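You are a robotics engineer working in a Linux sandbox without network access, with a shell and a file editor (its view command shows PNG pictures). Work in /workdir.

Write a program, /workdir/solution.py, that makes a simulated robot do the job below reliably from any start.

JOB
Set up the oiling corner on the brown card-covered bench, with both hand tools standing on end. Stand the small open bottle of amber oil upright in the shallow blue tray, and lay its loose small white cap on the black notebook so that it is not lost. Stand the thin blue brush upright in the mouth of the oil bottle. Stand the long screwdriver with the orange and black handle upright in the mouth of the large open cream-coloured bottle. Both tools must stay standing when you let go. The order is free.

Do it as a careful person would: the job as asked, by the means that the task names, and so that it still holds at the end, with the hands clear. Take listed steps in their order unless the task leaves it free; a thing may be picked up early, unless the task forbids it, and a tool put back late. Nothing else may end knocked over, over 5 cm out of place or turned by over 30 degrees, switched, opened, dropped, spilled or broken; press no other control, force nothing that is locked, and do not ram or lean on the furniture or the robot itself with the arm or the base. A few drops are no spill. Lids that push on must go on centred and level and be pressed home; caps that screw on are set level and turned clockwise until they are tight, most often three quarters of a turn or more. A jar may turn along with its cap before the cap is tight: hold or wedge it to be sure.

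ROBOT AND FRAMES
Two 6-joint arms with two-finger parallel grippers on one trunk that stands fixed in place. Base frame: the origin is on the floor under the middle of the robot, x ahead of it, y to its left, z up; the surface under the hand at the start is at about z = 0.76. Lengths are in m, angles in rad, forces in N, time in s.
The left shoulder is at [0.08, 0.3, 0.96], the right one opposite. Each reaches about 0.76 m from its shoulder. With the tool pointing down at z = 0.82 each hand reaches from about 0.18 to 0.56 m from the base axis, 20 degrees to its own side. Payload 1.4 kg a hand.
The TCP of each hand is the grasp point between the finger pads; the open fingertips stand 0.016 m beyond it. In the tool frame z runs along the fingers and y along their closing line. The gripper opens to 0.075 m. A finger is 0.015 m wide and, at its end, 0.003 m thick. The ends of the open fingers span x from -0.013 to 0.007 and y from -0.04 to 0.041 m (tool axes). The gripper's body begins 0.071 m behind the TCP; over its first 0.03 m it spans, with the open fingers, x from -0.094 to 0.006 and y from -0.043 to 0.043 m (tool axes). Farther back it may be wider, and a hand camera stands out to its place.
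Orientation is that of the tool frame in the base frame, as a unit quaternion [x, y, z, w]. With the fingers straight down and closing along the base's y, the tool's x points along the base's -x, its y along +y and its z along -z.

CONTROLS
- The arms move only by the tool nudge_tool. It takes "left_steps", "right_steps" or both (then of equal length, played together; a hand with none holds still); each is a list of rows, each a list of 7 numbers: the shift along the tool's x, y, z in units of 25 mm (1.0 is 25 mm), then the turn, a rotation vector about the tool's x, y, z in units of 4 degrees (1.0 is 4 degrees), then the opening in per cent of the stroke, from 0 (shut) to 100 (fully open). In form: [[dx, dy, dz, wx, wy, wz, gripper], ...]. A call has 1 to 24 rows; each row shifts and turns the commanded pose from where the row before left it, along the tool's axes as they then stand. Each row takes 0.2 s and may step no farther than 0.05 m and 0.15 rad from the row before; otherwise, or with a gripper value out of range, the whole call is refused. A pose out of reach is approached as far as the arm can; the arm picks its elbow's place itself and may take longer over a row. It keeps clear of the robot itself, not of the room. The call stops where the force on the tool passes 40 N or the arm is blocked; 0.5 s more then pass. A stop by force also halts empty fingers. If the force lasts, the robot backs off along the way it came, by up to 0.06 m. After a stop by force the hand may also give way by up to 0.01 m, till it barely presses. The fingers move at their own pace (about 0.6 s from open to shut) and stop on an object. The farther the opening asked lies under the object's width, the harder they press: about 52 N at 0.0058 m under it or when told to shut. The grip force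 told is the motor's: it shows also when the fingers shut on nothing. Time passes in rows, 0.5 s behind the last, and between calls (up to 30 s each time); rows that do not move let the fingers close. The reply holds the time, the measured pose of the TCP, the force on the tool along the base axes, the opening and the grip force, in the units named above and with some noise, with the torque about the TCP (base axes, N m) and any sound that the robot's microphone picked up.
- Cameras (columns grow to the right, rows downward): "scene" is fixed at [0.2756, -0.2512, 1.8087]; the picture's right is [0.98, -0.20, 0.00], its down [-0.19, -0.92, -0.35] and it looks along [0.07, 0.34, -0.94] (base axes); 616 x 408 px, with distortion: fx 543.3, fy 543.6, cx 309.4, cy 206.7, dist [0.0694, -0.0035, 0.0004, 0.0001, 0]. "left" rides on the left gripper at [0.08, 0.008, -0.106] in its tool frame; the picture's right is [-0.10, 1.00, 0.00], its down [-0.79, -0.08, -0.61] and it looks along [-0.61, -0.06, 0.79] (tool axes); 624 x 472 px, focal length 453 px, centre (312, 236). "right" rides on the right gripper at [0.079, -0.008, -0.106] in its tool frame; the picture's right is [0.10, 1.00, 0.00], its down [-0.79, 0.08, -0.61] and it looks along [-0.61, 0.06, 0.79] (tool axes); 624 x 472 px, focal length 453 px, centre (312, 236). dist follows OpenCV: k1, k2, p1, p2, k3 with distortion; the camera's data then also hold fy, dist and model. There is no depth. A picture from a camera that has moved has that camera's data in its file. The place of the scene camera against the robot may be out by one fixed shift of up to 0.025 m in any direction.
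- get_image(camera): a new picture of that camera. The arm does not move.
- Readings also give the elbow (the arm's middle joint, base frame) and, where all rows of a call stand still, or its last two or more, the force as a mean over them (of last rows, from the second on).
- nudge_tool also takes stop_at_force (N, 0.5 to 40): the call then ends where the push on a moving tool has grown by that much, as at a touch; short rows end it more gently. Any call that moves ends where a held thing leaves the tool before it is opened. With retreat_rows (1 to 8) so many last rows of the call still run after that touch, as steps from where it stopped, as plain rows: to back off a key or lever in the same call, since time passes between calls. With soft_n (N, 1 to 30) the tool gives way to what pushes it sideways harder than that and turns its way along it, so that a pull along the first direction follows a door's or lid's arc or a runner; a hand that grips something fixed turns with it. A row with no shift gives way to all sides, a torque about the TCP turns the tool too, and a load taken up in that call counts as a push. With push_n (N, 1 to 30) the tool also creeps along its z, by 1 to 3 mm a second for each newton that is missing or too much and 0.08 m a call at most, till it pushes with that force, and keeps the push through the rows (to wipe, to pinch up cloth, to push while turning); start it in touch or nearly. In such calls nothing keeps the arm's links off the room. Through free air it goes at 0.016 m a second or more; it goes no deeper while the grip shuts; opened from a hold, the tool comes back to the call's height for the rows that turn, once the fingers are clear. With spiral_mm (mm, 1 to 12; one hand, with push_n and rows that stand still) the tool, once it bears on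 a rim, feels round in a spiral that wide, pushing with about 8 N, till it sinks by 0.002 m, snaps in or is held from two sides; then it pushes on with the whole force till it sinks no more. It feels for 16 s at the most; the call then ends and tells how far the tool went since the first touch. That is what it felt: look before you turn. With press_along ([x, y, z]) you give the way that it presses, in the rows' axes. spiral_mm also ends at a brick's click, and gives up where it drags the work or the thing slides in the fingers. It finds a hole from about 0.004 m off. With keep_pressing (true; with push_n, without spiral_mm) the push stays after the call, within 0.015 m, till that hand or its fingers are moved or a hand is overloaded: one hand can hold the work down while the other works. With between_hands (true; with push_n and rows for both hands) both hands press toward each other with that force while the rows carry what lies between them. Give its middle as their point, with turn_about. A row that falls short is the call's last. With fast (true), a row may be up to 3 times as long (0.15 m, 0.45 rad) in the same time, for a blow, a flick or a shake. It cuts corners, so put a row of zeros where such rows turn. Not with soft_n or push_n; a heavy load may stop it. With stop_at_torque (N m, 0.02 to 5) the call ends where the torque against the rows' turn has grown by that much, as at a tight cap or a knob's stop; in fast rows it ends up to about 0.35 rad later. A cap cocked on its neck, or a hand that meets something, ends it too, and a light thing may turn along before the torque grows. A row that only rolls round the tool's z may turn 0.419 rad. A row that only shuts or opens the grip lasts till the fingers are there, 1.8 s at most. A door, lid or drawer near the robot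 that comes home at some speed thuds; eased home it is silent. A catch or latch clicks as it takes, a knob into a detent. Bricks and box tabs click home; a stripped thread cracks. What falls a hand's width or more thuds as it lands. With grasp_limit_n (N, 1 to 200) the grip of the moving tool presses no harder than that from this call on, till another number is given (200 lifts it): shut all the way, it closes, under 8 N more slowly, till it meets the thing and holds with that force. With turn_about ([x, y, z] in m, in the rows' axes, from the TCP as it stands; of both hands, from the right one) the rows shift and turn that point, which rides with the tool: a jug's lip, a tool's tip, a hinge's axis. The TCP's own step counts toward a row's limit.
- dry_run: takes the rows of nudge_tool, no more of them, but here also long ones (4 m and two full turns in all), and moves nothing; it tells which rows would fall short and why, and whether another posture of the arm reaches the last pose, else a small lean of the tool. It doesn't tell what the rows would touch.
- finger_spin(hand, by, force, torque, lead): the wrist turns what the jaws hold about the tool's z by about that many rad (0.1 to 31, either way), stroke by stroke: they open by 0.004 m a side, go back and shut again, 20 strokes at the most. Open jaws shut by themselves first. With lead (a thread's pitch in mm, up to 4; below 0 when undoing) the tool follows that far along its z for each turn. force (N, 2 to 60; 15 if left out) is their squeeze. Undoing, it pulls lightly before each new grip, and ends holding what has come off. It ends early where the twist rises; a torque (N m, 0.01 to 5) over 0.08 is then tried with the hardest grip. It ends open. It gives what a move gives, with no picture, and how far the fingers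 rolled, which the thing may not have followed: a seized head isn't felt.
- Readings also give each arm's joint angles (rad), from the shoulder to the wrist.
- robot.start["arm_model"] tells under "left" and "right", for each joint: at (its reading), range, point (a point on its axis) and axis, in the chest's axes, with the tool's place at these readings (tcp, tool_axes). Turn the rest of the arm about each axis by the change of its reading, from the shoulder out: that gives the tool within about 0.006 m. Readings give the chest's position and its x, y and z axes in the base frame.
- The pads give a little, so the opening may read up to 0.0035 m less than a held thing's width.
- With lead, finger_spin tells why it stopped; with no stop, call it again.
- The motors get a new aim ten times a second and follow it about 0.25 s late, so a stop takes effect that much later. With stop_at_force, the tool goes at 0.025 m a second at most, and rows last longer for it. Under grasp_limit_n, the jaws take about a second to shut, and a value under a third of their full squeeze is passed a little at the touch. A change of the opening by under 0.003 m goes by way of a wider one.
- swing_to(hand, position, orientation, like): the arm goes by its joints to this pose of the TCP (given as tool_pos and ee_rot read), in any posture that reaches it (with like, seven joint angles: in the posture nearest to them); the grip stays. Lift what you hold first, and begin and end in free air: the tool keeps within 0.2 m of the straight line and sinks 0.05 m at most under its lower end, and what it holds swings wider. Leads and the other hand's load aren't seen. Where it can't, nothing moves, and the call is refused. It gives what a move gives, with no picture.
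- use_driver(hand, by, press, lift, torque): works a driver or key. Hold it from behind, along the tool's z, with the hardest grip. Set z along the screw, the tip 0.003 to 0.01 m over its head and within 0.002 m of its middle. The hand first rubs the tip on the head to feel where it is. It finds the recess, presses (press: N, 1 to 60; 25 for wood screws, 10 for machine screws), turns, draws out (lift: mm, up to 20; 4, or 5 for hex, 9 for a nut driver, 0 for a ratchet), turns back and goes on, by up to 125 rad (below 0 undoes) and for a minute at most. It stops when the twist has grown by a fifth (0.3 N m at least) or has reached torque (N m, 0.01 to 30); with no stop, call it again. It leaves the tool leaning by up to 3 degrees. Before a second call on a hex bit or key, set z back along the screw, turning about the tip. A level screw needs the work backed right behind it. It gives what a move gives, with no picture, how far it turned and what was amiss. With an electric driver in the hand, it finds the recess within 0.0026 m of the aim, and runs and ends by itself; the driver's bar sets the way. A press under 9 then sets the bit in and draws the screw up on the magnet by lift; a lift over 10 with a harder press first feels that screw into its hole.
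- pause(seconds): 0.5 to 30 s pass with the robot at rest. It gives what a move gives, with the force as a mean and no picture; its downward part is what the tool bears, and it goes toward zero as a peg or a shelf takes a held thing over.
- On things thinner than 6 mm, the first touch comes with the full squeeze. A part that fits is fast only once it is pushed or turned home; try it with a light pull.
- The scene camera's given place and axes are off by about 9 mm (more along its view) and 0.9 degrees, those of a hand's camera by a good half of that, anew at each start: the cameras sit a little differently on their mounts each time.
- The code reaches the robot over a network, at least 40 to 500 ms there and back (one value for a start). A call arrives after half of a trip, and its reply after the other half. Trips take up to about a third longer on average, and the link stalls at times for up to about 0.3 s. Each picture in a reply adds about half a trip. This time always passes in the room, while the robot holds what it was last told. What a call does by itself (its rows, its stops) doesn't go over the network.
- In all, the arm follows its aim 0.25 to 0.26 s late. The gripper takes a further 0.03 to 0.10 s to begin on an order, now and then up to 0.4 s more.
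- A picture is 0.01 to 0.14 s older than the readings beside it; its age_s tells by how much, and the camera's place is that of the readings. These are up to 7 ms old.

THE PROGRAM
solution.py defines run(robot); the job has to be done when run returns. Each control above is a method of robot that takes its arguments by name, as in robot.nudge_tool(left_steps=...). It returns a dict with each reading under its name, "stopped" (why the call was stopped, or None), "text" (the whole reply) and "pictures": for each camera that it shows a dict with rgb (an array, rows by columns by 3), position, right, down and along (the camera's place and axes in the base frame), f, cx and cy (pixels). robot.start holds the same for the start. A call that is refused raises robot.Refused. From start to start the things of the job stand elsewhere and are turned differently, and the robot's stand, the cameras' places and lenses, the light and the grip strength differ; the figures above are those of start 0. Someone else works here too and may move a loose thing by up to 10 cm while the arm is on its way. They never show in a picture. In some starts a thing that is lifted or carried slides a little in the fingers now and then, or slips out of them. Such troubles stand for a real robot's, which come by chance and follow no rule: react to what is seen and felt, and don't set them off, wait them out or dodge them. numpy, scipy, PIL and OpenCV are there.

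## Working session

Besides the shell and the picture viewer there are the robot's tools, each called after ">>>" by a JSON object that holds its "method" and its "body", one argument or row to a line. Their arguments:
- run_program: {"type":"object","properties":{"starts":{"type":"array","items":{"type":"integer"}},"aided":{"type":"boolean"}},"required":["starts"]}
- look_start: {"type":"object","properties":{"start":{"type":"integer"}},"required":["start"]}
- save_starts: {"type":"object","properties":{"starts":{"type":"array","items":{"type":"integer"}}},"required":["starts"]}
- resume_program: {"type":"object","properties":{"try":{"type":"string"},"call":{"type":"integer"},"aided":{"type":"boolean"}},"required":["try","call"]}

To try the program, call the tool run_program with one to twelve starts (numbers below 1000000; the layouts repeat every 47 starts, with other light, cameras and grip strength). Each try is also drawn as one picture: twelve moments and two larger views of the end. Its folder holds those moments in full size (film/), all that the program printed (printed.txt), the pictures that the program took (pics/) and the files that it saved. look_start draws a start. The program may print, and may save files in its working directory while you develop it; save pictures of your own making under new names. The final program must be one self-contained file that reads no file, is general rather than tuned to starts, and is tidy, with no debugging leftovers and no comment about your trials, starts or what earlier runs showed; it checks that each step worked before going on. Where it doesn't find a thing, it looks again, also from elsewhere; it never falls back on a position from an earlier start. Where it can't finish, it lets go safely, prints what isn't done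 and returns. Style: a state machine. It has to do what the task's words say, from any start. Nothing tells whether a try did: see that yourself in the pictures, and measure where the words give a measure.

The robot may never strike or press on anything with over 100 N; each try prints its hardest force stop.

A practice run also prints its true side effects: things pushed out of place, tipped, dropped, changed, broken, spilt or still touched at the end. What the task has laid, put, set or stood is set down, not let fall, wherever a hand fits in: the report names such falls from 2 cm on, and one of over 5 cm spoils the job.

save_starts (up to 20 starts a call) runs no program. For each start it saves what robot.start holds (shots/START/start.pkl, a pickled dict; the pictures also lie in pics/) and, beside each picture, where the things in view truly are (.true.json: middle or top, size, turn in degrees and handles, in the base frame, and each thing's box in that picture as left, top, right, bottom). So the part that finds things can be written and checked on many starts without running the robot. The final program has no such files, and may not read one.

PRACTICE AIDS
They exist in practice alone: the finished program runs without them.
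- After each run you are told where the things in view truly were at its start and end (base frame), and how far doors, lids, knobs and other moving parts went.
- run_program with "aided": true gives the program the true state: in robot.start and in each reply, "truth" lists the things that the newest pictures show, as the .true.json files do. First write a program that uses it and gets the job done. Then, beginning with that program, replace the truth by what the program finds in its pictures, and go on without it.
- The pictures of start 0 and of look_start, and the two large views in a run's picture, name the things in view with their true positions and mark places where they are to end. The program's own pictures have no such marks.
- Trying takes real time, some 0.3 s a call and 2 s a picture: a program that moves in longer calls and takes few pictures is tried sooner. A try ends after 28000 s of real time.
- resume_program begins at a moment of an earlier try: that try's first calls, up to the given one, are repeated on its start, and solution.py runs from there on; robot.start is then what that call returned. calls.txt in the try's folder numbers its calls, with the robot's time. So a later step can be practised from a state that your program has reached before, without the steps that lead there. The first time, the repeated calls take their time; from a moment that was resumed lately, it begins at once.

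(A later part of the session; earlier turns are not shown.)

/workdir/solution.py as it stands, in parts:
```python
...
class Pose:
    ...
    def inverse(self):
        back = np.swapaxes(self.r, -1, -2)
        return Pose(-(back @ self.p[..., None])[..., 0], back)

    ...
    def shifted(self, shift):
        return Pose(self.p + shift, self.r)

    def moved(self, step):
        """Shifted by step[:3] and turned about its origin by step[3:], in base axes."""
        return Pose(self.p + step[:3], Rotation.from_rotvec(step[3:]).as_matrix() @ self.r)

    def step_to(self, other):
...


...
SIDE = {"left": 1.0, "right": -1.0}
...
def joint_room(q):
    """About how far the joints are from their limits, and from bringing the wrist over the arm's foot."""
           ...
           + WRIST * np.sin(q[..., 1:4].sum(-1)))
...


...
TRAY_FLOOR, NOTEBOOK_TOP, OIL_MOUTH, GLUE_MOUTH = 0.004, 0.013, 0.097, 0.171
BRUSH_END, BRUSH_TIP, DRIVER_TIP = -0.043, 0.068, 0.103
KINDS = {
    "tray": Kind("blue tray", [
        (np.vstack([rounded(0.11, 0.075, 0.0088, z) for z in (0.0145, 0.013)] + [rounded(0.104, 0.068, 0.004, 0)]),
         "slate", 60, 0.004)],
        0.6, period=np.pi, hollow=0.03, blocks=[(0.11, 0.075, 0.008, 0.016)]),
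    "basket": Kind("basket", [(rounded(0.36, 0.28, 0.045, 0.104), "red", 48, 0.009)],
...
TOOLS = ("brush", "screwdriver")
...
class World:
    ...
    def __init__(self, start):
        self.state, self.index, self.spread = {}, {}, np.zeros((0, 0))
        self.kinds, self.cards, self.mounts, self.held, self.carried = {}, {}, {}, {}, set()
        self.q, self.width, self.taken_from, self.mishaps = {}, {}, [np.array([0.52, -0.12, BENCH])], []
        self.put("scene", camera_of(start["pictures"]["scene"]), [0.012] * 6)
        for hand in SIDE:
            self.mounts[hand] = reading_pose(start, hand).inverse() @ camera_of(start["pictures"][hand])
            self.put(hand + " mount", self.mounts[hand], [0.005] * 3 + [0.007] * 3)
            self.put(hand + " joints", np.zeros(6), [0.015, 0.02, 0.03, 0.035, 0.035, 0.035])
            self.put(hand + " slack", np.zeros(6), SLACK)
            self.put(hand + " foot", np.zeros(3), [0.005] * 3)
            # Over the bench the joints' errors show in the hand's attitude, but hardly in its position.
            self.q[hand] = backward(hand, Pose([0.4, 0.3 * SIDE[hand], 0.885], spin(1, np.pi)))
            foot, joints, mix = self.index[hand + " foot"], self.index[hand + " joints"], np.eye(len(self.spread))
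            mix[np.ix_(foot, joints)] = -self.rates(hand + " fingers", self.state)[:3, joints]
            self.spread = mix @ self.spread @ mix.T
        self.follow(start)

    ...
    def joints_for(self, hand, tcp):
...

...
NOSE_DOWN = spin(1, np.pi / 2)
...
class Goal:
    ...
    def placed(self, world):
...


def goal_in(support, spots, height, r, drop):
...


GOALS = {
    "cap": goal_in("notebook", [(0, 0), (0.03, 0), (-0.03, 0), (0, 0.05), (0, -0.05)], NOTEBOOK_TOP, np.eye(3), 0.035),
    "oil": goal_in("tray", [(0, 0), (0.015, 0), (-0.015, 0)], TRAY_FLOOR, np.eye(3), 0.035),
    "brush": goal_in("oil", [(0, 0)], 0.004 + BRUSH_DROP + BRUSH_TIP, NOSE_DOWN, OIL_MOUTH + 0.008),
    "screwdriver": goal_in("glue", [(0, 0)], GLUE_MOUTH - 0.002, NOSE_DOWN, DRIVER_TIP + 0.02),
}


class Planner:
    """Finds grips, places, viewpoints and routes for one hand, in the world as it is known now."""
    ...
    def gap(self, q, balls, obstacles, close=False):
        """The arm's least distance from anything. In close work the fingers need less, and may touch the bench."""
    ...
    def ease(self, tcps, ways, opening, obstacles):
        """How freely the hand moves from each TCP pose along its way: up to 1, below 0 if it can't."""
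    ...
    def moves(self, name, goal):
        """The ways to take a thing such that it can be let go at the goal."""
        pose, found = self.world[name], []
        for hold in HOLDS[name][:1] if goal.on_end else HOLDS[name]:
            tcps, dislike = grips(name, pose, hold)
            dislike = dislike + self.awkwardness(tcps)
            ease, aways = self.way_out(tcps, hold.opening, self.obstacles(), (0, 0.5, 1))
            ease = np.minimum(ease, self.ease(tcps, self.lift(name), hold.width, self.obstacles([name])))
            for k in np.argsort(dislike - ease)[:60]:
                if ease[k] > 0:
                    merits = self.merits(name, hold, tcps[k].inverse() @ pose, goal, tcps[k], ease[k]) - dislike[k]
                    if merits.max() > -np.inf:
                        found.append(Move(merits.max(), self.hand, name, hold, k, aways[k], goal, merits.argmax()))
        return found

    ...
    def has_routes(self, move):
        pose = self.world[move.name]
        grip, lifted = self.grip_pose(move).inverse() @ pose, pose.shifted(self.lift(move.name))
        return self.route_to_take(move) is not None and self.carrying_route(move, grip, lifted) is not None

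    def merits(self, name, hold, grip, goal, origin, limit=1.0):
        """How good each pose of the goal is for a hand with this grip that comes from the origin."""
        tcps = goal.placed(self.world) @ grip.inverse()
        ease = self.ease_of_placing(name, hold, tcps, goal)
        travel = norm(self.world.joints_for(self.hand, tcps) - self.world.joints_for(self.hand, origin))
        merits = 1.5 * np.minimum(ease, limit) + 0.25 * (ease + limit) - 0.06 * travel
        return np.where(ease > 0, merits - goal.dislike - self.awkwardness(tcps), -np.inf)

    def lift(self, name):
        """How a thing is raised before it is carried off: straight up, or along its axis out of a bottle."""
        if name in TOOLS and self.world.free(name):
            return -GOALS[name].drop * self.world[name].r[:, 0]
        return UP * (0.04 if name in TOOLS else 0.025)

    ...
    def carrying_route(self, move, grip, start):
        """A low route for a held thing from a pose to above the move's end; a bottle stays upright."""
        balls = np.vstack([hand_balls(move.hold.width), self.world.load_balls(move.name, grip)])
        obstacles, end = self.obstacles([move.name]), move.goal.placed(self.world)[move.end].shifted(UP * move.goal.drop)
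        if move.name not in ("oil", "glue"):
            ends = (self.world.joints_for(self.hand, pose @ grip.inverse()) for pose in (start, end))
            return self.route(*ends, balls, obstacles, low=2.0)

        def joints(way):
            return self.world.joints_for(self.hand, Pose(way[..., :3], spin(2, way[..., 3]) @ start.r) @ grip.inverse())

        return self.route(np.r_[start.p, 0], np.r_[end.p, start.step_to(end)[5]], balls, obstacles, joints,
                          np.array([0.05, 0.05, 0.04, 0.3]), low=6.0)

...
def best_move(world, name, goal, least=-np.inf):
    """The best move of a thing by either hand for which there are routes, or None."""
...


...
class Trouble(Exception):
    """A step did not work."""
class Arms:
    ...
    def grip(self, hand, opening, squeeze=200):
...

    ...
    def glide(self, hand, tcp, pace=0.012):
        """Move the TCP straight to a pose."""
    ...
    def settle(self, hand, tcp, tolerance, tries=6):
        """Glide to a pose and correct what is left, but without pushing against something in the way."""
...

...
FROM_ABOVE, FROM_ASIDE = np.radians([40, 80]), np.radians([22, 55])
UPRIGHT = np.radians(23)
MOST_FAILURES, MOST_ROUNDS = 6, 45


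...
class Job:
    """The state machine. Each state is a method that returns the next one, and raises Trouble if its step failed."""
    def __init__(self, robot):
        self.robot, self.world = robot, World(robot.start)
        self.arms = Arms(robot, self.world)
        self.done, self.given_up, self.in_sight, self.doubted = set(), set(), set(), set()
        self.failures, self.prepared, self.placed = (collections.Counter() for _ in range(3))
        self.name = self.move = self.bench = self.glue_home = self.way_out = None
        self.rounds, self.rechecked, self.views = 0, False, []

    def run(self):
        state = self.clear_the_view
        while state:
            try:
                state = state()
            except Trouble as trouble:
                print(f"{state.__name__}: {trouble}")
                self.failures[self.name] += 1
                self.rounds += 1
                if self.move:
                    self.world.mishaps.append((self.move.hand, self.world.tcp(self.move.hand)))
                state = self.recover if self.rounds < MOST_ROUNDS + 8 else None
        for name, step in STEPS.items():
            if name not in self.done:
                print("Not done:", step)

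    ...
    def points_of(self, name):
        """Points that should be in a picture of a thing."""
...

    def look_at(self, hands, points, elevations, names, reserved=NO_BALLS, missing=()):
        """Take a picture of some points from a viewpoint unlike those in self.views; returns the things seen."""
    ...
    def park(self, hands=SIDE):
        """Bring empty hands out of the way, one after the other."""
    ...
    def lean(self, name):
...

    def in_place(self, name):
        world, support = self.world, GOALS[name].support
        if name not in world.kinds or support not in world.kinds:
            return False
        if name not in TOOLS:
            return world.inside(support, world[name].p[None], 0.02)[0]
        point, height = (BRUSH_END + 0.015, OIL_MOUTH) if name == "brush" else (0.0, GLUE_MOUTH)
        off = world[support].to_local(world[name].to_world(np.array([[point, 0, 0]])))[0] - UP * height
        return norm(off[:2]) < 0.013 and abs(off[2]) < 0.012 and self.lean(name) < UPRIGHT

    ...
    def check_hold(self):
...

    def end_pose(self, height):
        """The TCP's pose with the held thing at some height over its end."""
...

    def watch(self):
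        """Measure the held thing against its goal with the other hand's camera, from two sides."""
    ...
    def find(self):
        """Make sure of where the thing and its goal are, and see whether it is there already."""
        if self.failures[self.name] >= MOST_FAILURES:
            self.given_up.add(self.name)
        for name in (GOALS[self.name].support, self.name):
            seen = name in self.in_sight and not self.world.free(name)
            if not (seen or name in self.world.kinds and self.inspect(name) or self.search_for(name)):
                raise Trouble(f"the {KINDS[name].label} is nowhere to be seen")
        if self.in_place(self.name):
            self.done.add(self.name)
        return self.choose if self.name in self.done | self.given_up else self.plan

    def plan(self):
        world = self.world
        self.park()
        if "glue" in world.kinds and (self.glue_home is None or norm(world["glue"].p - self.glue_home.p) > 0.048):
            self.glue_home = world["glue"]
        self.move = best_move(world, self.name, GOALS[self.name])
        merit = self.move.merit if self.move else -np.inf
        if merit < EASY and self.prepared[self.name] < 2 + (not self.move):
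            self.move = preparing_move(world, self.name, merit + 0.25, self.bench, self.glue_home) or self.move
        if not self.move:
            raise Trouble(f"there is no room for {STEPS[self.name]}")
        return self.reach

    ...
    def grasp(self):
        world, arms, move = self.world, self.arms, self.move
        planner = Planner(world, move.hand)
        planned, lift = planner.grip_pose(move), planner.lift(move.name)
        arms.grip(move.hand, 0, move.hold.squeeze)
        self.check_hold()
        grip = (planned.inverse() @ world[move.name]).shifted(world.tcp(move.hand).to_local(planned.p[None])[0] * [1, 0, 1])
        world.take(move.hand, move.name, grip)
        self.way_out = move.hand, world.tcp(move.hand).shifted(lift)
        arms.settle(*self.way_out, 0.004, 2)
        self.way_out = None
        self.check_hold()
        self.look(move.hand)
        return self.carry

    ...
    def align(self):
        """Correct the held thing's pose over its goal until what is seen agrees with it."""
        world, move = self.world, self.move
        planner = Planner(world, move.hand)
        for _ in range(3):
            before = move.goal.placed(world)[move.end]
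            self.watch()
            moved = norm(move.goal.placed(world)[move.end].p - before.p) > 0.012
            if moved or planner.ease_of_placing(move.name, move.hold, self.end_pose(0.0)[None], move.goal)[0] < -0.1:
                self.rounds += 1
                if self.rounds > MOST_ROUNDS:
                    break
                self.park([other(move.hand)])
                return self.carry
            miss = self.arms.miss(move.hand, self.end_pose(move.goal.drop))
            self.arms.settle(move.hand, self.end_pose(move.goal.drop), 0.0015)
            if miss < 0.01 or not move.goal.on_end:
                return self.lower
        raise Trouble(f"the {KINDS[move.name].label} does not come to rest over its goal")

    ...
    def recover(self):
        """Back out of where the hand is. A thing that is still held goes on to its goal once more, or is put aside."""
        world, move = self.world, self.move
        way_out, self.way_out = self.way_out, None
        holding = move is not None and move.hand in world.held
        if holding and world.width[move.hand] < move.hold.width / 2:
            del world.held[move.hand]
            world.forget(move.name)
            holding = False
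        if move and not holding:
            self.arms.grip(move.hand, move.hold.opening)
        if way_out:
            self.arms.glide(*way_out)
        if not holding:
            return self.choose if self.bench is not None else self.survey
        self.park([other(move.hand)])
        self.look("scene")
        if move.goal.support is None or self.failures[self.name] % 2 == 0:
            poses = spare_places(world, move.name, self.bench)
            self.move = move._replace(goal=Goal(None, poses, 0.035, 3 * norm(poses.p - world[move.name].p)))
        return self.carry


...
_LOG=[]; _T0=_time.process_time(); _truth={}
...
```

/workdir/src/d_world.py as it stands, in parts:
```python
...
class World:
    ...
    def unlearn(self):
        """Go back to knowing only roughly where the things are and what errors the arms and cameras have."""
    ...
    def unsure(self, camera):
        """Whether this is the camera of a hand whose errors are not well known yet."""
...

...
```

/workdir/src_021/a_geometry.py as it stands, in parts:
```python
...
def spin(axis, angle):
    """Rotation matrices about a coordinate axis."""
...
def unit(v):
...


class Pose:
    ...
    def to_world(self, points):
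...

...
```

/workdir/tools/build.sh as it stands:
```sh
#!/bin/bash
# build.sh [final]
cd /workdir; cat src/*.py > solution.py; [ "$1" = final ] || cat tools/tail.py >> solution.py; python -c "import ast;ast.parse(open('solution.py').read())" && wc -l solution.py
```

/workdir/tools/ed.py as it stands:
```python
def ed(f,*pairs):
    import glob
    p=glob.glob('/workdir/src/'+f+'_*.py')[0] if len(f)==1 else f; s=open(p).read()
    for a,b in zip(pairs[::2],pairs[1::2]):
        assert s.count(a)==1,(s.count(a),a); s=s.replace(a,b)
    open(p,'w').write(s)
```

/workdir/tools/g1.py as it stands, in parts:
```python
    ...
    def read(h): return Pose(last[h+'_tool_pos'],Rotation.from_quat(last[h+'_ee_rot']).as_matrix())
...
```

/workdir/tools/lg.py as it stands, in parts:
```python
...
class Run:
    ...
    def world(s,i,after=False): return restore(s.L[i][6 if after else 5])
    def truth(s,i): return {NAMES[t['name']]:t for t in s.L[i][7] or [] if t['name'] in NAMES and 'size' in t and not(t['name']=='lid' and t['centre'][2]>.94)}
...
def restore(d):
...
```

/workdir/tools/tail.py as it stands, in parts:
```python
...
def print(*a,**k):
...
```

```bash
cd /workdir; export OMP_NUM_THREADS=1 OPENBLAS_NUM_THREADS=1; cat > tools/t_lean.py <<'EOF'
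# the screwdriver at release and afterwards, in the bottle's axes (long, narrow); the truth's axis offset (3 mm, 3 deg) is taken out
exec(open('/workdir/tools/lg.py').read())
rows=[]
for d in sorted(x.split('/')[-1] for a in sys.argv[1:] for x in glob.glob('/workdir/runs/'+a+('' if 'start' in a else '*')) if glob.glob(x+'/log.pkl')):
    R=Run(d)
    for s in R.S:
        if s[2]!='let_go' or s[3]!='screwdriver': continue
        W=restore(s[4]); h,(n,g)=next(iter(W.held.items()))
        if n!='screwdriver' or W[n].r[2,0]>-.7: continue
        T0={};T1=None
        for i,e in enumerate(R.L):
            t=R.truth(i)
            if e[1]<=s[1]:
                T0.update(t)
                if n in t: last=i
            elif n in t and T1 is None: T1=t[n]
        if T1 is None: continue
        tcp=W.tcp(h); a=unit(tcp.r[:,2]*[1,1,0]); G=spin(2,np.radians(T0['glue']['yaw'])).T[:2]
        ax=lambda t:unit(np.array(t['handles'][0])-t['centre']); deg=lambda v:np.degrees(np.arcsin(G@v))
        skew=ax(T0[n])+R.world(last,True)[n].r[:,0]
        off=W[n].p-W['glue'].to_world(np.array([[0,0,.171]]))[0]; o=G@off*1e3; L=deg(ax(T1)-skew); k=np.sign(G[1]@a)
        rows.append((o[1]*k,'%s %2s hand/long %2.0f est long %4.1f narrow %4.1f z %4.1f tilt0 %s -> long %3.0f narrow %3.0f | true total %2.0f z%d'%(d[:3],d[9:],np.degrees(np.arccos(abs(G[0]@a))),o[0],o[1]*k,off[2]*1e3,(deg(-W[n].r[:,0])*[1,k]).round().astype(int),L[0],L[1]*k,np.degrees(np.arccos(ax(T1)[2])),round(1e3*(T1['centre'][2]-.846)))))
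for _,r in sorted(rows): print(r)
EOF
python tools/t_lean.py 016 017 018 021 022
```

```text
022 15 hand/long 12 est long  0.3 narrow -1.8 z  2.2 tilt0 [0 0] -> long -13 narrow   6 | true total 11 z84
021  5 hand/long 52 est long  0.0 narrow -1.8 z -0.6 tilt0 [1 0] -> long   3 narrow  15 | true total 18 z84
021  6 hand/long 25 est long -0.6 narrow -1.4 z -0.6 tilt0 [1 0] -> long   3 narrow -14 | true total 13 z83
021 16 hand/long 46 est long  1.6 narrow -1.1 z  3.3 tilt0 [0 0] -> long   0 narrow -10 | true total 12 z84
017 14 hand/long 57 est long  0.3 narrow -0.9 z  3.2 tilt0 [-1  0] -> long   1 narrow -13 | true total 11 z82
016  9 hand/long 17 est long -0.1 narrow -0.9 z -0.0 tilt0 [0 1] -> long  -5 narrow  12 | true total 14 z84
022 25 hand/long 56 est long  0.6 narrow -0.9 z  1.7 tilt0 [0 1] -> long  -5 narrow  12 | true total 18 z83
017  9 hand/long 46 est long -0.3 narrow -0.8 z -0.4 tilt0 [0 0] -> long   1 narrow  -1 | true total  3 z84
022 27 hand/long 67 est long -0.3 narrow -0.5 z -0.2 tilt0 [0 0] -> long  -4 narrow  16 | true total 19 z83
017 17 hand/long 16 est long -2.8 narrow -0.2 z  4.4 tilt0 [1 0] -> long  13 narrow  -3 | true total 11 z84
017 11 hand/long 13 est long  0.3 narrow -0.1 z -1.3 tilt0 [0 0] -> long   0 narrow   0 | true total  3 z84
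017  3 hand/long 36 est long  1.4 narrow  0.1 z -0.1 tilt0 [1 0] -> long   1 narrow  13 | true total 18 z84
022 21 hand/long  1 est long -0.5 narrow  0.2 z -0.8 tilt0 [0 0] -> long  -1 narrow  -1 | true total  4 z84
022 24 hand/long 82 est long -1.1 narrow  0.3 z -0.7 tilt0 [1 0] -> long   0 narrow  -1 | true total  2 z82
021  8 hand/long 52 est long  0.6 narrow  0.4 z  3.1 tilt0 [-1 -1] -> long   0 narrow -14 | true total 13 z82
021  2 hand/long 68 est long -0.1 narrow  0.4 z -0.2 tilt0 [0 0] -> long   1 narrow  -1 | true total  3 z82
022 22 hand/long 59 est long -0.7 narrow  0.5 z -1.4 tilt0 [0 0] -> long   1 narrow   0 | true total  4 z84
017 23 hand/long 29 est long  0.4 narrow  0.5 z  1.8 tilt0 [0 0] -> long   7 narrow -13 | true total 11 z83
022 26 hand/long 27 est long -0.0 narrow  0.6 z  0.2 tilt0 [ 0 -1] -> long   1 narrow  -0 | true total  1 z84
018  4 hand/long 83 est long -0.9 narrow  0.7 z  0.5 tilt0 [1 0] -> long  -1 narrow  -4 | true total  3 z82
021 13 hand/long 43 est long  1.9 narrow  0.8 z  1.4 tilt0 [0 0] -> long   0 narrow  -5 | true total  2 z84
022 20 hand/long 38 est long -0.4 narrow  1.0 z  0.2 tilt0 [1 0] -> long  -0 narrow  -1 | true total  5 z84
016  1 hand/long 67 est long -0.1 narrow  1.2 z  1.6 tilt0 [0 0] -> long   0 narrow  -0 | true total  5 z82
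018 10 hand/long 49 est long -0.3 narrow  1.2 z  0.5 tilt0 [-1  0] -> long  -0 narrow  -7 | true total  8 z84
022 19 hand/long 41 est long  1.1 narrow  1.4 z  0.3 tilt0 [0 0] -> long   2 narrow  -8 | true total  6 z83
018  5 hand/long 78 est long  0.5 narrow  1.6 z -2.0 tilt0 [0 0] -> long  -5 narrow -10 | true total 11 z82
018  7 hand/long 35 est long  0.8 narrow  1.7 z  4.0 tilt0 [ 0 -1] -> long  -2 narrow -13 | true total 13 z83
018 13 hand/long 38 est long  1.3 narrow  1.8 z  0.4 tilt0 [0 0] -> long  -0 narrow   1 | true total  3 z84
018 18 hand/long 57 est long  1.5 narrow  2.1 z  1.2 tilt0 [0 0] -> long   0 narrow -14 | true total 12 z81
016 12 hand/long 45 est long -0.7 narrow  2.6 z  0.7 tilt0 [ 0 -1] -> long  -0 narrow -15 | true total 13 z83
```

```bash
cd /workdir/tools; python - <<'EOF'
from ed import ed
ed('e','''    "screwdriver": goal_in("glue", [(0, 0)], GLUE_MOUTH - 0.002, NOSE_DOWN, DRIVER_TIP + 0.02),
}
''','''    "screwdriver": goal_in("glue", [(0, 0)], GLUE_MOUTH - 0.002, NOSE_DOWN, DRIVER_TIP + 0.02),
}
# A screwdriver that leans in its bottle is only raised off the rim and turned upright about its collar.
RESEAT = goal_in("glue", [(0, 0)], GLUE_MOUTH - 0.002, NOSE_DOWN, 0.011)
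''','self.ease(tcps, self.lift(name), hold.width','self.ease(tcps, self.lift(name, goal), hold.width',
'pose.shifted(self.lift(move.name))','pose.shifted(self.lift(move.name, move.goal))',
'''0.25 * (ease + limit) - 0.06 * travel''','''0.25 * (ease + limit) - (0.6 if goal is RESEAT else 0.06) * travel''',
'''    def lift(self, name):''','''    def lift(self, name, goal):''','-GOALS[name].drop * self.world','-goal.drop * self.world',
'''        if move.name not in ("oil", "glue"):
''','''        if move.goal is RESEAT:
            poses = (start.moved(share * start.step_to(end)) for share in np.linspace(0, 1, 10))
            way = np.array([self.world.joints_for(self.hand, pose @ grip.inverse()) for pose in poses])
            return way if min(joint_room(way).min(), self.gap(way, balls[:-len(KINDS[move.name].balls)], obstacles, True).min()) > 0 else None
        if move.name not in ("oil", "glue"):
''')
ed('g','''UPRIGHT = np.radians(23)
MOST_FAILURES, MOST_ROUNDS = 6, 45
''','''# A tool stands in its bottle up to the first lean; beyond the second the screwdriver is straightened.
STANDING, ASKEW = np.radians([23, 7])
MOST_RESEATS, MOST_FAILURES, MOST_ROUNDS = 4, 6, 45
''','self.lean(name) < UPRIGHT','self.lean(name) < STANDING',
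'''        self.rounds, self.rechecked, self.views = 0, False, []''','''        self.rounds, self.setbacks, self.rechecked, self.views = 0, 0, False, []''',
'''                self.rounds += 1
                if self.move:
                    self.world.mishaps''','''                self.rounds, self.setbacks = self.rounds + 1, self.setbacks + 1
                if self.move:
                    self.world.mishaps''',
'''        for hand in SIDE:
            self.park()
            self.views = []
            for name in ("tray", "glue", "brush", "oil", "screwdriver"):
                if name in known:
                    self.look_at([hand], self.points_of(name), FROM_ABOVE, [name])
        corners = [self.world[name].to_world(KINDS[name].points)[:, :2] for name in known]
        self.bench = cv2.convexHull(np.vstack(corners + [[[0.4, 0.0]]]).astype(np.float32))
        return self.choose
''','''        sights = [name for name in ("tray", "glue", "brush", "oil", "screwdriver") if name in known]
        for hand in SIDE:
            self.park()
            self.views = []
            for k, name in enumerate(2 * sights):
                if k < len(sights) or self.world.unsure(hand):
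                    self.look_at([hand], self.points_of(name), FROM_ABOVE, [name])
        if self.bench is None:
            corners = [self.world[name].to_world(KINDS[name].points)[:, :2] for name in known]
            self.bench = cv2.convexHull(np.vstack(corners + [[[0.4, 0.0]]]).astype(np.float32))
        if any(map(self.world.unsure, SIDE)):
            raise Trouble("a hand's camera does not find the things")
        return self.choose
''','''        if self.in_place(self.name):
            self.done.add(self.name)
''','''        askew = self.name == "screwdriver" and self.lean(self.name) > ASKEW and self.failures[self.name] < MOST_RESEATS
        if self.in_place(self.name) and not askew:
            self.done.add(self.name)
''','''        self.move = best_move(world, self.name, GOALS[self.name])
''','''        self.move = best_move(world, self.name, RESEAT if self.in_place(self.name) else GOALS[self.name])
''','planner.lift(move.name)','planner.lift(move.name, move.goal)',
'''            self.watch()
            arms.settle(move.hand, self.end_pose(0.005), 0.0008, 8)
        tips_low = move.name in TOOLS and not move.goal.on_end
        arms.settle(move.hand, self.end_pose(0.002 * tips_low), 0.0015, 1 if move.goal.on_end else 2)
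        self.check_hold()
        return self.let_go
''','''            self.watch()
            self.seat()
        else:
            tips_low = move.name in TOOLS and not move.goal.on_end
            arms.settle(move.hand, self.end_pose(0.002 * tips_low), 0.0015, 1 if move.goal.on_end else 2)
        self.check_hold()
        return self.let_go

    def seat(self):
        arms, move = self.arms, self.move
        arms.settle(move.hand, self.end_pose(0.005), 0.0008, 8)
        arms.settle(move.hand, self.end_pose(0.0), 0.0015, 3)
''','''        self.way_out = None
        if move.goal.support is None:
            self.prepared''','''        self.way_out, self.setbacks = None, 0
        if move.goal.support is None:
            self.prepared''',
'''        if move and not holding:
            self.arms.grip(move.hand, move.hold.opening)
''','''        if holding and move.goal is RESEAT:
            return self.let_go
        if move and not holding:
            self.arms.grip(move.hand, move.hold.opening)
''','''        if not holding:
            return self.choose if self.bench is not None else self.survey
''','''        if not holding and (self.setbacks == 3 or self.bench is None):
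            self.move = None
            self.park()
            world.unlearn()
            return self.survey
        if not holding:
            return self.choose
''')
EOF
cat > exp_tail.py <<'EOF'

# ---- experiment: reseat again and again, with several ways of letting go
ASKEW=-1; MOST_RESEATS=12; MOST_FAILURES=14; MOST_ROUNDS=60
def _seat(self):
    arms,move,W=self.arms,self.move,self.world; h=move.hand; v=self.placed['screwdriver']%4
    print('      VARIANT',v); _LOG.append(('variant',self.robot.n,v))
    arms.settle(h,self.end_pose(.005),.0008,8)
    if v<2: arms.settle(h,self.end_pose(0.),.0015,3)
    else:
        arms.settle(h,self.end_pose(.0025),.0007,4); arms.settle(h,self.end_pose(-.001),.001,2)
    if v==3:
        end=move.goal.placed(W)[move.end]; g=W.held[h][1].inverse()
        for a in (.09,-.09,0): arms.glide(h,end.moved(np.r_[0,0,-.001,0,0,a])@g)
    self.v=v
Job.seat=_seat
_let_go1=Job.let_go
def let_go(self):
    m=self.move
    if m.name=='screwdriver' and m.goal.on_end and self.v%2: self.arms.grip(m.hand,self.world.width[m.hand]+.004)
    return _let_go1(self)
Job.let_go=let_go
EOF
cd ..; tools/build.sh; cat tools/exp_tail.py >> solution.py; python - <<'EOF'
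import re
s=open('/workdir/tools/t_lean.py').read()
s=s.replace("rows.append((o[1]*k,'%s %2s","v=([e[2] for e in R.log if e[0]=='variant' and e[1]<=s[1]] or [9])[-1]\n        rows.append(((v,o[1]*k),'v%d '%v+'%s %2s")
open('/workdir/tools/t_lean.py','w').write(s)
EOF
```

```text
1706 solution.py
```

>>> {"method": "run_program", "body": {
  "starts": [28,27,29,30],
  "aided": true
}}

```text
start 28: the program ran to its end; ended at 1452 s after 851 calls; force stops 0; side effects: none; picture: runs/023_start28/film.png
truly, at the start (base frame, m): small oil bottle middle [0.615, -0.225, 0.809], turned 84.0 degrees; bobbin tray middle [0.47, 0.01, 0.769], turned 90.0 degrees; small lint brush middle [0.353, -0.022, 0.766], turned -67.0 degrees; cross screwdriver middle [0.287, -0.019, 0.777], turned -87.0 degrees; large glue bottle middle [0.53, -0.188, 0.846], turned -91.0 degrees; lid middle [0.37, 0.06, 0.768], turned 90.0 degrees; tally book middle [0.35, 0.22, 0.768], turned 180.0 degrees; masking tape roll middle [0.432, -0.2, 0.782], turned 90.0 degrees; shoe upper middle [0.578, 0.211, 0.829], its own corners [[0.586, 0.293, 0.813], [0.522, 0.272, 0.814], [0.567, 0.112, 0.813], [0.644, 0.137, 0.811]], 100% lying open; shoe upper middle [0.577, 0.211, 0.826], its own corners [[0.586, 0.293, 0.811], [0.522, 0.272, 0.81], [0.567, 0.112, 0.81], [0.643, 0.137, 0.809]], 100% lying open; shoe upper middle [0.577, 0.211, 0.824], its own corners [[0.586, 0.293, 0.807], [0.522, 0.272, 0.808], [0.567, 0.112, 0.807], [0.643, 0.137, 0.807]], 100% lying open; shoe upper middle [0.577, 0.211, 0.821], its own corners [[0.586, 0.293, 0.805], [0.522, 0.272, 0.805], [0.567, 0.112, 0.804], [0.643, 0.137, 0.804]], 100% lying open; shoe upper middle [0.578, 0.211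, 0.818], its own corners [[0.586, 0.293, 0.802], [0.522, 0.272, 0.802], [0.568, 0.112, 0.802], [0.643, 0.137, 0.802]], 100% lying open; shoe upper middle [0.578, 0.211, 0.816], its own corners [[0.586, 0.293, 0.8], [0.523, 0.272, 0.8], [0.568, 0.112, 0.8], [0.643, 0.137, 0.8]], 100% lying open; red basket middle [0.627, 0.196, 0.814], turned 108.0 degrees; black insole board pack middle [0.627, 0.196, 0.782], turned 108.0 degrees
truly, at the end (base frame, m): small oil bottle middle [0.474, 0.012, 0.814], turned 100.0 degrees; bobbin tray middle [0.47, 0.01, 0.769], turned 90.0 degrees; small lint brush middle [0.476, 0.009, 0.825], turned -86.0 degrees; cross screwdriver middle [0.528, -0.186, 0.928], turned 127.0 degrees; large glue bottle middle [0.531, -0.188, 0.846], turned -100.0 degrees; lid middle [0.349, 0.218, 0.781], turned 93.0 degrees; tally book middle [0.35, 0.22, 0.768], turned 180.0 degrees
end t1452 calls 851 cpu 125

start 27: the program ran to its end; ended at 1504 s after 883 calls; force stops 0; side effects: none; picture: runs/023_start27/film.png
truly, at the start (base frame, m): small oil bottle middle [0.704, -0.207, 0.809], turned -5.0 degrees; bobbin tray middle [0.52, -0.04, 0.769], turned 90.0 degrees; small lint brush middle [0.449, -0.181, 0.764], turned 1.0 degrees; cross screwdriver middle [0.347, -0.166, 0.775], turned 82.0 degrees; large glue bottle middle [0.609, -0.246, 0.846], turned -114.0 degrees; lid middle [0.42, 0.01, 0.768], turned 90.0 degrees; tally book middle [0.359, 0.181, 0.768], turned -166.0 degrees; masking tape roll middle [0.482, -0.25, 0.782], turned 90.0 degrees; strap snippet middle [0.428, -0.062, 0.762], its own corners [[0.436, -0.071, 0.762], [0.433, -0.052, 0.762], [0.419, -0.054, 0.762], [0.422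, -0.073, 0.762]], 100% lying open; shoe upper middle [0.628, 0.161, 0.829], its own corners [[0.636, 0.243, 0.813], [0.572, 0.222, 0.814], [0.617, 0.062, 0.813], [0.694, 0.087, 0.811]], 100% lying open; shoe upper middle [0.627, 0.161, 0.826], its own corners [[0.636, 0.243, 0.811], [0.572, 0.222, 0.81], [0.617, 0.062, 0.81], [0.693, 0.087, 0.809]], 100% lying open; shoe upper middle [0.627, 0.161, 0.824], its own corners [[0.636, 0.243, 0.807], [0.572, 0.222, 0.808], [0.617, 0.062, 0.807], [0.693, 0.087, 0.807]], 100% lying open; shoe upper middle [0.627, 0.161, 0.821], its own corners [[0.636, 0.243, 0.805], [0.572, 0.222, 0.805], [0.617, 0.062, 0.804], [0.693, 0.087, 0.804]], 100% lying open; shoe upper middle [0.628, 0.161, 0.818], its own corners [[0.636, 0.243, 0.802], [0.572, 0.222, 0.802], [0.618, 0.062, 0.802], [0.693, 0.087, 0.802]], 100% lying open; shoe upper middle [0.628, 0.161, 0.816], its own corners [[0.636, 0.243, 0.8], [0.573, 0.222, 0.8], [0.618, 0.062, 0.8], [0.693, 0.087, 0.8]], 100% lying open; red basket middle [0.677, 0.146, 0.814], turned 108.0 degrees
truly, at the end (base frame, m): small oil bottle middle [0.522, -0.039, 0.814], turned -7.0 degrees; bobbin tray middle [0.52, -0.04, 0.769], turned 90.0 degrees; small lint brush middle [0.525, -0.037, 0.824], turned -179.0 degrees; cross screwdriver middle [0.573, -0.267, 0.93], turned -158.0 degrees; large glue bottle middle [0.577, -0.266, 0.846], turned -115.0 degrees; lid middle [0.36, 0.178, 0.781], turned 145.0 degrees; tally book middle [0.359, 0.181, 0.768], turned -166.0 degrees; masking tape roll middle [0.482, -0.25, 0.782], turned 90.0 degrees
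end t1503 calls 883 cpu 116

start 29: the program ran to its end; ended at 1472 s after 900 calls; force stops 0; side effects: none; picture: runs/023_start29/film.png
truly, at the start (base frame, m): small oil bottle middle [0.646, -0.242, 0.809], turned 90.0 degrees; bobbin tray middle [0.47, -0.09, 0.769], turned 90.0 degrees; small lint brush middle [0.38, -0.16, 0.766], turned 90.0 degrees; cross screwdriver middle [0.314, -0.194, 0.775], turned -105.0 degrees; large glue bottle middle [0.546, -0.276, 0.846], turned 118.0 degrees; lid middle [0.37, -0.04, 0.768], turned 90.0 degrees; tally book middle [0.308, 0.106, 0.768], turned -2.0 degrees; masking tape roll middle [0.432, -0.3, 0.782], turned 90.0 degrees; strap snippet middle [0.378, -0.112, 0.762], its own corners [[0.386, -0.121, 0.762], [0.383, -0.102, 0.762], [0.369, -0.104, 0.762], [0.372, -0.123, 0.762]], 100% lying open; shoe upper middle [0.578, 0.111, 0.829], its own corners [[0.586, 0.193, 0.813], [0.522, 0.172, 0.814], [0.567, 0.012, 0.813], [0.644, 0.037, 0.811]], 100% lying open; shoe upper middle [0.577, 0.111, 0.826], its own corners [[0.586, 0.193, 0.811], [0.522, 0.172, 0.81], [0.567, 0.012, 0.81], [0.643, 0.037, 0.809]], 100% lying open; shoe upper middle [0.577, 0.111, 0.824], its own corners [[0.586, 0.193, 0.807], [0.522, 0.172, 0.808], [0.567, 0.012, 0.807], [0.643, 0.037, 0.807]], 100% lying open; shoe upper middle [0.577, 0.111, 0.821], its own corners [[0.586, 0.193, 0.805], [0.522, 0.172, 0.805], [0.567, 0.012, 0.804], [0.643, 0.037, 0.804]], 100% lying open; shoe upper middle [0.578, 0.111, 0.818], its own corners [[0.586, 0.193, 0.802], [0.522, 0.172, 0.802], [0.568, 0.012, 0.802], [0.643, 0.037, 0.802]], 100% lying open; shoe upper middle [0.578, 0.111, 0.816], its own corners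 [[0.586, 0.193, 0.8], [0.523, 0.172, 0.8], [0.568, 0.012, 0.8], [0.643, 0.037, 0.8]], 100% lying open; small tape roll middle [0.675, -0.317, 0.766], turned 90.0 degrees
truly, at the end (base frame, m): small oil bottle middle [0.472, -0.09, 0.814], turned 93.0 degrees; bobbin tray middle [0.47, -0.09, 0.769], turned 90.0 degrees; small lint brush middle [0.473, -0.09, 0.825], turned 180.0 degrees; cross screwdriver middle [0.522, -0.304, 0.93], turned -155.0 degrees; large glue bottle middle [0.526, -0.304, 0.846], turned 112.0 degrees; lid middle [0.309, 0.105, 0.781], turned 116.0 degrees; tally book middle [0.308, 0.106, 0.768], turned -2.0 degrees; masking tape roll middle [0.432, -0.3, 0.782], turned 90.0 degrees
end t1472 calls 900 cpu 144

start 30: the program ran to its end; ended at 1378 s after 846 calls; force stops 0; side effects: none; picture: runs/023_start30/film.png
truly, at the start (base frame, m): small oil bottle middle [0.596, -0.245, 0.809], turned 175.0 degrees; bobbin tray middle [0.47, -0.04, 0.769], turned 90.0 degrees; small lint brush middle [0.406, -0.042, 0.766], turned 89.0 degrees; cross screwdriver middle [0.318, -0.139, 0.775], turned -82.0 degrees; large glue bottle middle [0.508, -0.174, 0.846], turned 98.0 degrees; lid middle [0.37, 0.01, 0.768], turned 90.0 degrees; tally book middle [0.308, 0.175, 0.768], turned 79.0 degrees; masking tape roll middle [0.432, -0.25, 0.782], turned 90.0 degrees; shoe upper middle [0.578, 0.161, 0.829], its own corners [[0.586, 0.243, 0.813], [0.522, 0.222, 0.814], [0.567, 0.062, 0.813], [0.644, 0.087, 0.811]], 100% lying open; shoe upper middle [0.577, 0.161, 0.826], its own corners [[0.586, 0.243, 0.811], [0.522, 0.222, 0.81], [0.567, 0.062, 0.81], [0.643, 0.087, 0.809]], 100% lying open; shoe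 upper middle [0.577, 0.161, 0.824], its own corners [[0.586, 0.243, 0.807], [0.522, 0.222, 0.808], [0.567, 0.062, 0.807], [0.643, 0.087, 0.807]], 100% lying open; shoe upper middle [0.577, 0.161, 0.821], its own corners [[0.586, 0.243, 0.805], [0.522, 0.222, 0.805], [0.567, 0.062, 0.804], [0.643, 0.087, 0.804]], 100% lying open; shoe upper middle [0.578, 0.161, 0.818], its own corners [[0.586, 0.243, 0.802], [0.522, 0.222, 0.802], [0.568, 0.062, 0.802], [0.643, 0.087, 0.802]], 100% lying open; shoe upper middle [0.578, 0.161, 0.816], its own corners [[0.586, 0.243, 0.8], [0.523, 0.222, 0.8], [0.568, 0.062, 0.8], [0.643, 0.087, 0.8]], 100% lying open; strap snippet middle [0.378, -0.062, 0.762], its own corners [[0.386, -0.071, 0.762], [0.383, -0.052, 0.762], [0.369, -0.054, 0.762], [0.372, -0.073, 0.762]], 100% lying open; red basket middle [0.627, 0.146, 0.814], turned 108.0 degrees
truly, at the end (base frame, m): small oil bottle middle [0.463, -0.048, 0.814], turned -159.0 degrees; bobbin tray middle [0.47, -0.04, 0.769], turned 90.0 degrees; small lint brush middle [0.464, -0.045, 0.825], turned 179.0 degrees; cross screwdriver middle [0.507, -0.177, 0.93], turned -127.0 degrees; large glue bottle middle [0.509, -0.173, 0.846], turned 97.0 degrees; lid middle [0.308, 0.177, 0.781], turned 117.0 degrees; tally book middle [0.308, 0.175, 0.768], turned 79.0 degrees; masking tape roll middle [0.432, -0.25, 0.782], turned 90.0 degrees
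end t1378 calls 846 cpu 137
```

```bash
cd /workdir; export OMP_NUM_THREADS=1 OPENBLAS_NUM_THREADS=1; python tools/t_lean.py 023; python tools/t_truth.py 023; grep -h "^[a-z_]*:" runs/023*/dev.txt | sort | uniq -c
```

```text
v0 023 28 hand/long 38 est long -0.1 narrow -1.0 z -2.5 tilt0 [0 0] -> long   1 narrow   1 | true total  5 z84
v0 023 27 hand/long 30 est long -2.1 narrow -0.6 z -1.0 tilt0 [ 0 -1] -> long   0 narrow   0 | true total  4 z84
v0 023 30 hand/long 66 est long -0.2 narrow -0.4 z -0.9 tilt0 [0 1] -> long  -5 narrow  -1 | true total  2 z84
v0 023 27 hand/long 23 est long -1.9 narrow -0.3 z -0.3 tilt0 [0 0] -> long   3 narrow  -9 | true total  6 z83
v0 023 28 hand/long 83 est long -0.1 narrow  0.1 z -2.9 tilt0 [0 0] -> long  -1 narrow  -1 | true total  3 z82
v0 023 28 hand/long 58 est long -1.2 narrow  0.2 z -1.1 tilt0 [0 0] -> long   0 narrow  -1 | true total  4 z84
v0 023 30 hand/long 30 est long  1.0 narrow  0.2 z -0.5 tilt0 [0 0] -> long   0 narrow  -3 | true total  1 z84
v0 023 29 hand/long 35 est long -1.5 narrow  0.2 z -1.5 tilt0 [0 0] -> long   1 narrow   1 | true total  4 z84
v0 023 28 hand/long 53 est long -0.2 narrow  0.3 z -1.3 tilt0 [0 0] -> long   0 narrow   1 | true total  4 z82
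v0 023 30 hand/long 65 est long  0.3 narrow  0.4 z -0.9 tilt0 [0 0] -> long   0 narrow   0 | true total  4 z84
v0 023 27 hand/long 53 est long -0.6 narrow  0.6 z -1.1 tilt0 [0 0] -> long  -1 narrow   1 | true total  3 z84
v0 023 29 hand/long 34 est long -0.3 narrow  0.7 z -1.7 tilt0 [0 0] -> long  -0 narrow  -1 | true total  4 z84
v0 023 27 hand/long 61 est long  0.8 narrow  1.0 z -0.5 tilt0 [ 0 -1] -> long   0 narrow  15 | true total 18 z84
v0 023 29 hand/long 71 est long  0.0 narrow  1.1 z -1.5 tilt0 [1 0] -> long   1 narrow  -8 | true total  6 z83
v0 023 29 hand/long 50 est long -0.9 narrow  1.2 z -0.5 tilt0 [1 0] -> long   2 narrow   0 | true total  2 z84
v0 023 30 hand/long 34 est long  0.2 narrow  1.4 z -1.4 tilt0 [ 0 -1] -> long   0 narrow  -1 | true total  5 z84
v1 023 28 hand/long 22 est long -0.9 narrow -0.4 z -1.4 tilt0 [0 1] -> long  -4 narrow  -0 | true total  4 z82
v1 023 27 hand/long 17 est long  1.4 narrow -0.2 z -1.8 tilt0 [0 0] -> long   1 narrow  -2 | true total  2 z84
v1 023 28 hand/long 62 est long  1.4 narrow -0.1 z -1.5 tilt0 [0 0] -> long  -7 narrow  17 | true total 20 z83
v1 023 30 hand/long 40 est long  0.1 narrow -0.1 z -0.7 tilt0 [0 0] -> long   0 narrow  -1 | true total  4 z84
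v1 023 27 hand/long 24 est long -0.1 narrow  0.1 z -1.5 tilt0 [0 0] -> long  -2 narrow  -1 | true total  4 z84
v1 023 29 hand/long 18 est long -0.3 narrow  0.2 z -1.4 tilt0 [0 0] -> long   1 narrow   1 | true total  4 z84
v1 023 29 hand/long 25 est long  0.2 narrow  0.2 z -1.5 tilt0 [0 0] -> long   1 narrow   1 | true total  4 z84
v1 023 30 hand/long 81 est long -0.8 narrow  0.8 z -1.9 tilt0 [0 0] -> long  -0 narrow  -0 | true total  4 z84
v1 023 29 hand/long 86 est long -0.4 narrow  1.3 z -0.1 tilt0 [1 0] -> long   1 narrow   3 | true total  6 z84
v1 023 27 hand/long 54 est long  0.8 narrow  1.7 z  0.1 tilt0 [ 0 -1] -> long   1 narrow  -1 | true total  1 z84
v1 023 28 hand/long 61 est long -0.4 narrow  2.0 z  0.5 tilt0 [0 0] -> long   1 narrow  -5 | true total  4 z83
v1 023 30 hand/long 84 est long  0.8 narrow  2.6 z  3.1 tilt0 [-1 -1] -> long  -2 narrow -13 | true total 12 z82
v2 023 28 hand/long 53 est long -0.6 narrow -0.7 z -2.5 tilt0 [0 0] -> long  -0 narrow  -0 | true total  5 z84
v2 023 28 hand/long 82 est long  0.3 narrow -0.6 z -2.8 tilt0 [0 0] -> long  -4 narrow  -1 | true total  3 z82
v2 023 29 hand/long 26 est long  0.8 narrow  0.1 z -2.0 tilt0 [0 0] -> long   1 narrow   0 | true total  5 z84
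v2 023 30 hand/long 56 est long -0.4 narrow  0.2 z -2.9 tilt0 [0 0] -> long   1 narrow  -0 | true total 10 z84
v2 023 30 hand/long 67 est long  0.2 narrow  0.4 z -1.5 tilt0 [0 0] -> long  -0 narrow   1 | true total  1 z84
v2 023 27 hand/long 89 est long -1.6 narrow  0.5 z -1.2 tilt0 [0 0] -> long   0 narrow  -1 | true total  3 z84
v2 023 27 hand/long 77 est long -0.1 narrow  0.7 z -3.0 tilt0 [0 0] -> long   3 narrow -14 | true total 12 z82
v2 023 29 hand/long 33 est long -1.3 narrow  1.0 z -0.1 tilt0 [0 0] -> long   0 narrow  -0 | true total  3 z84
v2 023 28 hand/long 59 est long  0.5 narrow  1.1 z -1.6 tilt0 [0 0] -> long  -1 narrow   0 | true total  4 z84
v2 023 30 hand/long 36 est long -0.0 narrow  1.3 z -1.0 tilt0 [0 0] -> long  -1 narrow  -1 | true total  8 z84
v2 023 27 hand/long 69 est long  0.4 narrow  1.6 z -0.3 tilt0 [ 0 -1] -> long   1 narrow -15 | true total 13 z83
v2 023 29 hand/long 87 est long -0.3 narrow  1.8 z -1.2 tilt0 [1 0] -> long   1 narrow  -1 | true total  1 z84
v3 023 28 hand/long 60 est long  0.6 narrow -1.1 z -2.2 tilt0 [0 0] -> long  -0 narrow  -1 | true total  2 z82
v3 023 27 hand/long 25 est long  0.4 narrow -0.8 z -2.0 tilt0 [0 0] -> long  -1 narrow  -0 | true total  3 z84
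v3 023 30 hand/long 55 est long -0.3 narrow -0.7 z -3.8 tilt0 [0 0] -> long   0 narrow  -1 | true total  1 z84
v3 023 27 hand/long 24 est long -0.0 narrow -0.3 z -1.1 tilt0 [0 0] -> long   1 narrow  -0 | true total  4 z84
v3 023 29 hand/long 63 est long -0.6 narrow -0.2 z -1.9 tilt0 [1 0] -> long   0 narrow   0 | true total  4 z84
v3 023 28 hand/long 61 est long  0.0 narrow -0.1 z -1.0 tilt0 [0 0] -> long   0 narrow   0 | true total  3 z84
v3 023 30 hand/long 69 est long  0.8 narrow  0.3 z -2.0 tilt0 [0 0] -> long  -1 narrow   1 | true total  3 z84
v3 023 29 hand/long 26 est long  0.1 narrow  0.4 z -2.9 tilt0 [0 0] -> long   1 narrow   2 | true total  7 z84
v3 023 29 hand/long 62 est long -0.9 narrow  0.5 z -1.5 tilt0 [0 0] -> long  -1 narrow  -1 | true total  2 z84
v3 023 28 hand/long 46 est long -0.4 narrow  0.6 z  0.1 tilt0 [0 0] -> long  -2 narrow   0 | true total  2 z82
v3 023 27 hand/long 70 est long -1.0 narrow  2.0 z -0.9 tilt0 [ 0 -1] -> long   0 narrow -13 | true total 12 z82
v3 023 30 hand/long 82 est long  2.2 narrow  2.3 z  1.6 tilt0 [-1 -1] -> long   1 narrow  -9 | true total 12 z83
023_start27
  L39 c129 reach/brush screwdriver [ 0.37  -0.254  0.775 79.   ] d [ 23. -88.   0.  -3.]
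  L69 c247 grasp/screwdriver glue [   0.575   -0.266    0.846 -114.   ] d [-2.  2.  0.  1.]
  L222 c821 choose/screwdriver glue [   0.577   -0.266    0.846 -115.   ] d [ 2.  0.  0. -1.]
  END oil-tray [2. 1.] cap-nb [ 1. -3. 13.] brush [ 3.  2. 10.] 90 scr [-4. -1. 84.] 88
023_start28
  L157 c580 choose/screwdriver glue [   0.531   -0.189    0.846 -100.   ] d [ 1. -1.  0. -9.]
  END oil-tray [4. 2.] cap-nb [-1. -2. 13.] brush [ 2. -3. 11.] 90 scr [-3.  2. 82.] 87
023_start29
  END oil-tray [2. 0.] cap-nb [ 1. -1. 13.] brush [ 1.  0. 11.] 90 scr [-4.  0. 84.] 88
023_start30
  END oil-tray [-7. -8.] cap-nb [ 0.  2. 13.] brush [ 1.  3. 11.] 90 scr [-2. -4. 84.] 89
```

```bash
cd /workdir/tools; export OMP_NUM_THREADS=1 OPENBLAS_NUM_THREADS=1; python - <<'EOF'
from ed import ed
ed('g','''            self.watch()
            self.seat()
        else:
            tips_low = move.name in TOOLS and not move.goal.on_end
            arms.settle(move.hand, self.end_pose(0.002 * tips_low), 0.0015, 1 if move.goal.on_end else 2)
        self.check_hold()
        return self.let_go

    def seat(self):
        arms, move = self.arms, self.move
        arms.settle(move.hand, self.end_pose(0.005), 0.0008, 8)
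        arms.settle(move.hand, self.end_pose(0.0), 0.0015, 3)
''','''            self.watch()
            arms.settle(move.hand, self.end_pose(0.005), 0.0008, 8)
        tips_low = move.name in TOOLS and not move.goal.on_end
        arms.settle(move.hand, self.end_pose(0.002 * tips_low), 0.0015, 3 if move.goal.on_end else 2)
        self.check_hold()
        return self.let_go
''')
EOF
cat > t_oil.py <<'EOF'
# error of (held oil - tray) against the truth after each look, and the offset at release
exec(open('/workdir/tools/lg.py').read())
I=lambda v:str((v*1e3).round().astype(int).tolist()).replace(' ','')
for d in sorted(x.split('/')[-1] for a in sys.argv[1:] for x in glob.glob('/workdir/runs/'+a+('' if 'start' in a else '*')) if glob.glob(x+'/log.pkl')):
    R=Run(d); line=d[:3]+' '+d[9:].rjust(2); T={}
    for i,e in enumerate(R.L[:70]):
        now=R.truth(i); T.update(now)
        if e[5]['held']:
            W=R.world(i,True); h,(n,g)=next(iter(W.held.items()))
            if n!='oil' or n not in now: continue
            err=(W[n].to_world(np.array([[0,0,.049]]))[0]-W['tray'].p-[0,0,.008])-(np.array(T[n]['centre'])-T['tray']['centre'])
            line+=' %s%s%s'%('own' if e[2]==h else e[2][0],'+' if n in e[8] else '-',I(err))
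    for s in R.S:
        if s[2]=='let_go' and s[4]['held'] and list(s[4]['held'].values())[0][0]=='oil':
            W=restore(s[4]); line+=' | est'+I(W['oil'].p-W['tray'].p)+' w%.0f'%(W.width[next(iter(W.held))]*1e3)
    for i in range(len(R.L)): T.update(R.truth(i))
    print(line,'end',I((np.array(T['oil']['centre'])-T['tray']['centre'])[:2]),flush=True)
EOF
python t_oil.py 021 022 023
```

```text
021 13 own+[6,0,3] own+[10,13,30] s-[10,13,30] l+[1,7,4] | est[1,2,8] w49 end [2,-4]
021 16 own+[4,4,15] own+[4,4,1] s-[4,4,1] l+[4,-4,-2] | est[1,-1,4] w21 end [-2,2]
021  2 own+[2,-2,-3] own-[0,-2,-5] s-[0,-2,-5] l+[5,-4,-3] | est[1,1,4] w21 end [-1,1]
021  5 own+[-2,-2,-1] own+[10,1,-4] own+[9,7,-2] s-[9,7,-2] l+[1,2,0] | est[1,-1,4] w50 end [2,-4]
021  6 own+[5,-3,-1] own+[3,0,0] s-[3,0,0] l+[1,-1,-3] | est[-1,-1,4] w50 end [-2,0]
021  8 own+[5,-3,1] own+[12,-1,2] s-[12,-1,2] l+[1,5,5] | est[3,2,9] w21 end [6,-5]
022 15 own+[4,1,-2] own+[3,9,1] s-[3,9,1] l+[0,3,1] | est[0,1,4] w51 end [2,0]
022 19 own+[13,-1,8] own+[9,3,1] s-[9,3,2] l+[4,-2,-4] | est[-1,1,3] w21 end [-6,3]
022 20 own+[8,0,-1] own+[6,6,-1] s-[6,6,-1] l+[2,5,0] | est[0,2,5] w50 end [0,-2]
022 21 own+[7,-2,-1] own+[7,0,-2] s-[7,0,-2] l+[3,1,1] | est[0,1,5] w22 end [-3,1]
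022 22 own+[6,-2,2] own+[2,3,2] s-[2,3,3] l+[0,3,2] | est[4,2,7] w50 end [6,1]
022 24 own+[-1,-1,15] own+[7,5,6] s-[7,5,6] l+[3,-1,-2] | est[0,-1,3] w21 end [-3,1]
022 25 own+[3,-2,-2] own-[2,1,-4] s-[2,1,-4] l+[4,-2,-2] | est[-1,0,3] w21 end [-2,2]
022 26 own+[4,-3,-2] own+[4,1,1] s-[4,2,1] l+[3,-1,-2] | est[-2,1,3] w21 end [-4,-1]
022 27 own+[6,-3,-1] own+[3,-1,-4] s-[3,-1,-4] l+[1,-2,-3] | est[0,-1,3] w21 end [0,2]
022 28 | est[1,2,8] w49 end [-4,10]
023 27 own+[4,-3,4] own+[2,0,1] s-[2,0,1] l+[2,2,2] | est[6,0,11] w21 end [2,1]
023 28 own-[0,0,0] own-[-1,0,1] s-[-1,0,1] l+[-2,-1,2] | est[2,1,6] w21 end [4,2]
023 29 own+[4,-3,0] own+[12,3,0] s-[12,3,0] l+[0,5,3] | est[4,2,6] w21 end [2,0]
023 30 own+[4,-1,-4] own+[5,7,-6] s-[5,7,-6] l+[4,6,-5] | est[-1,1,4] w21 end [-7,-8]
```

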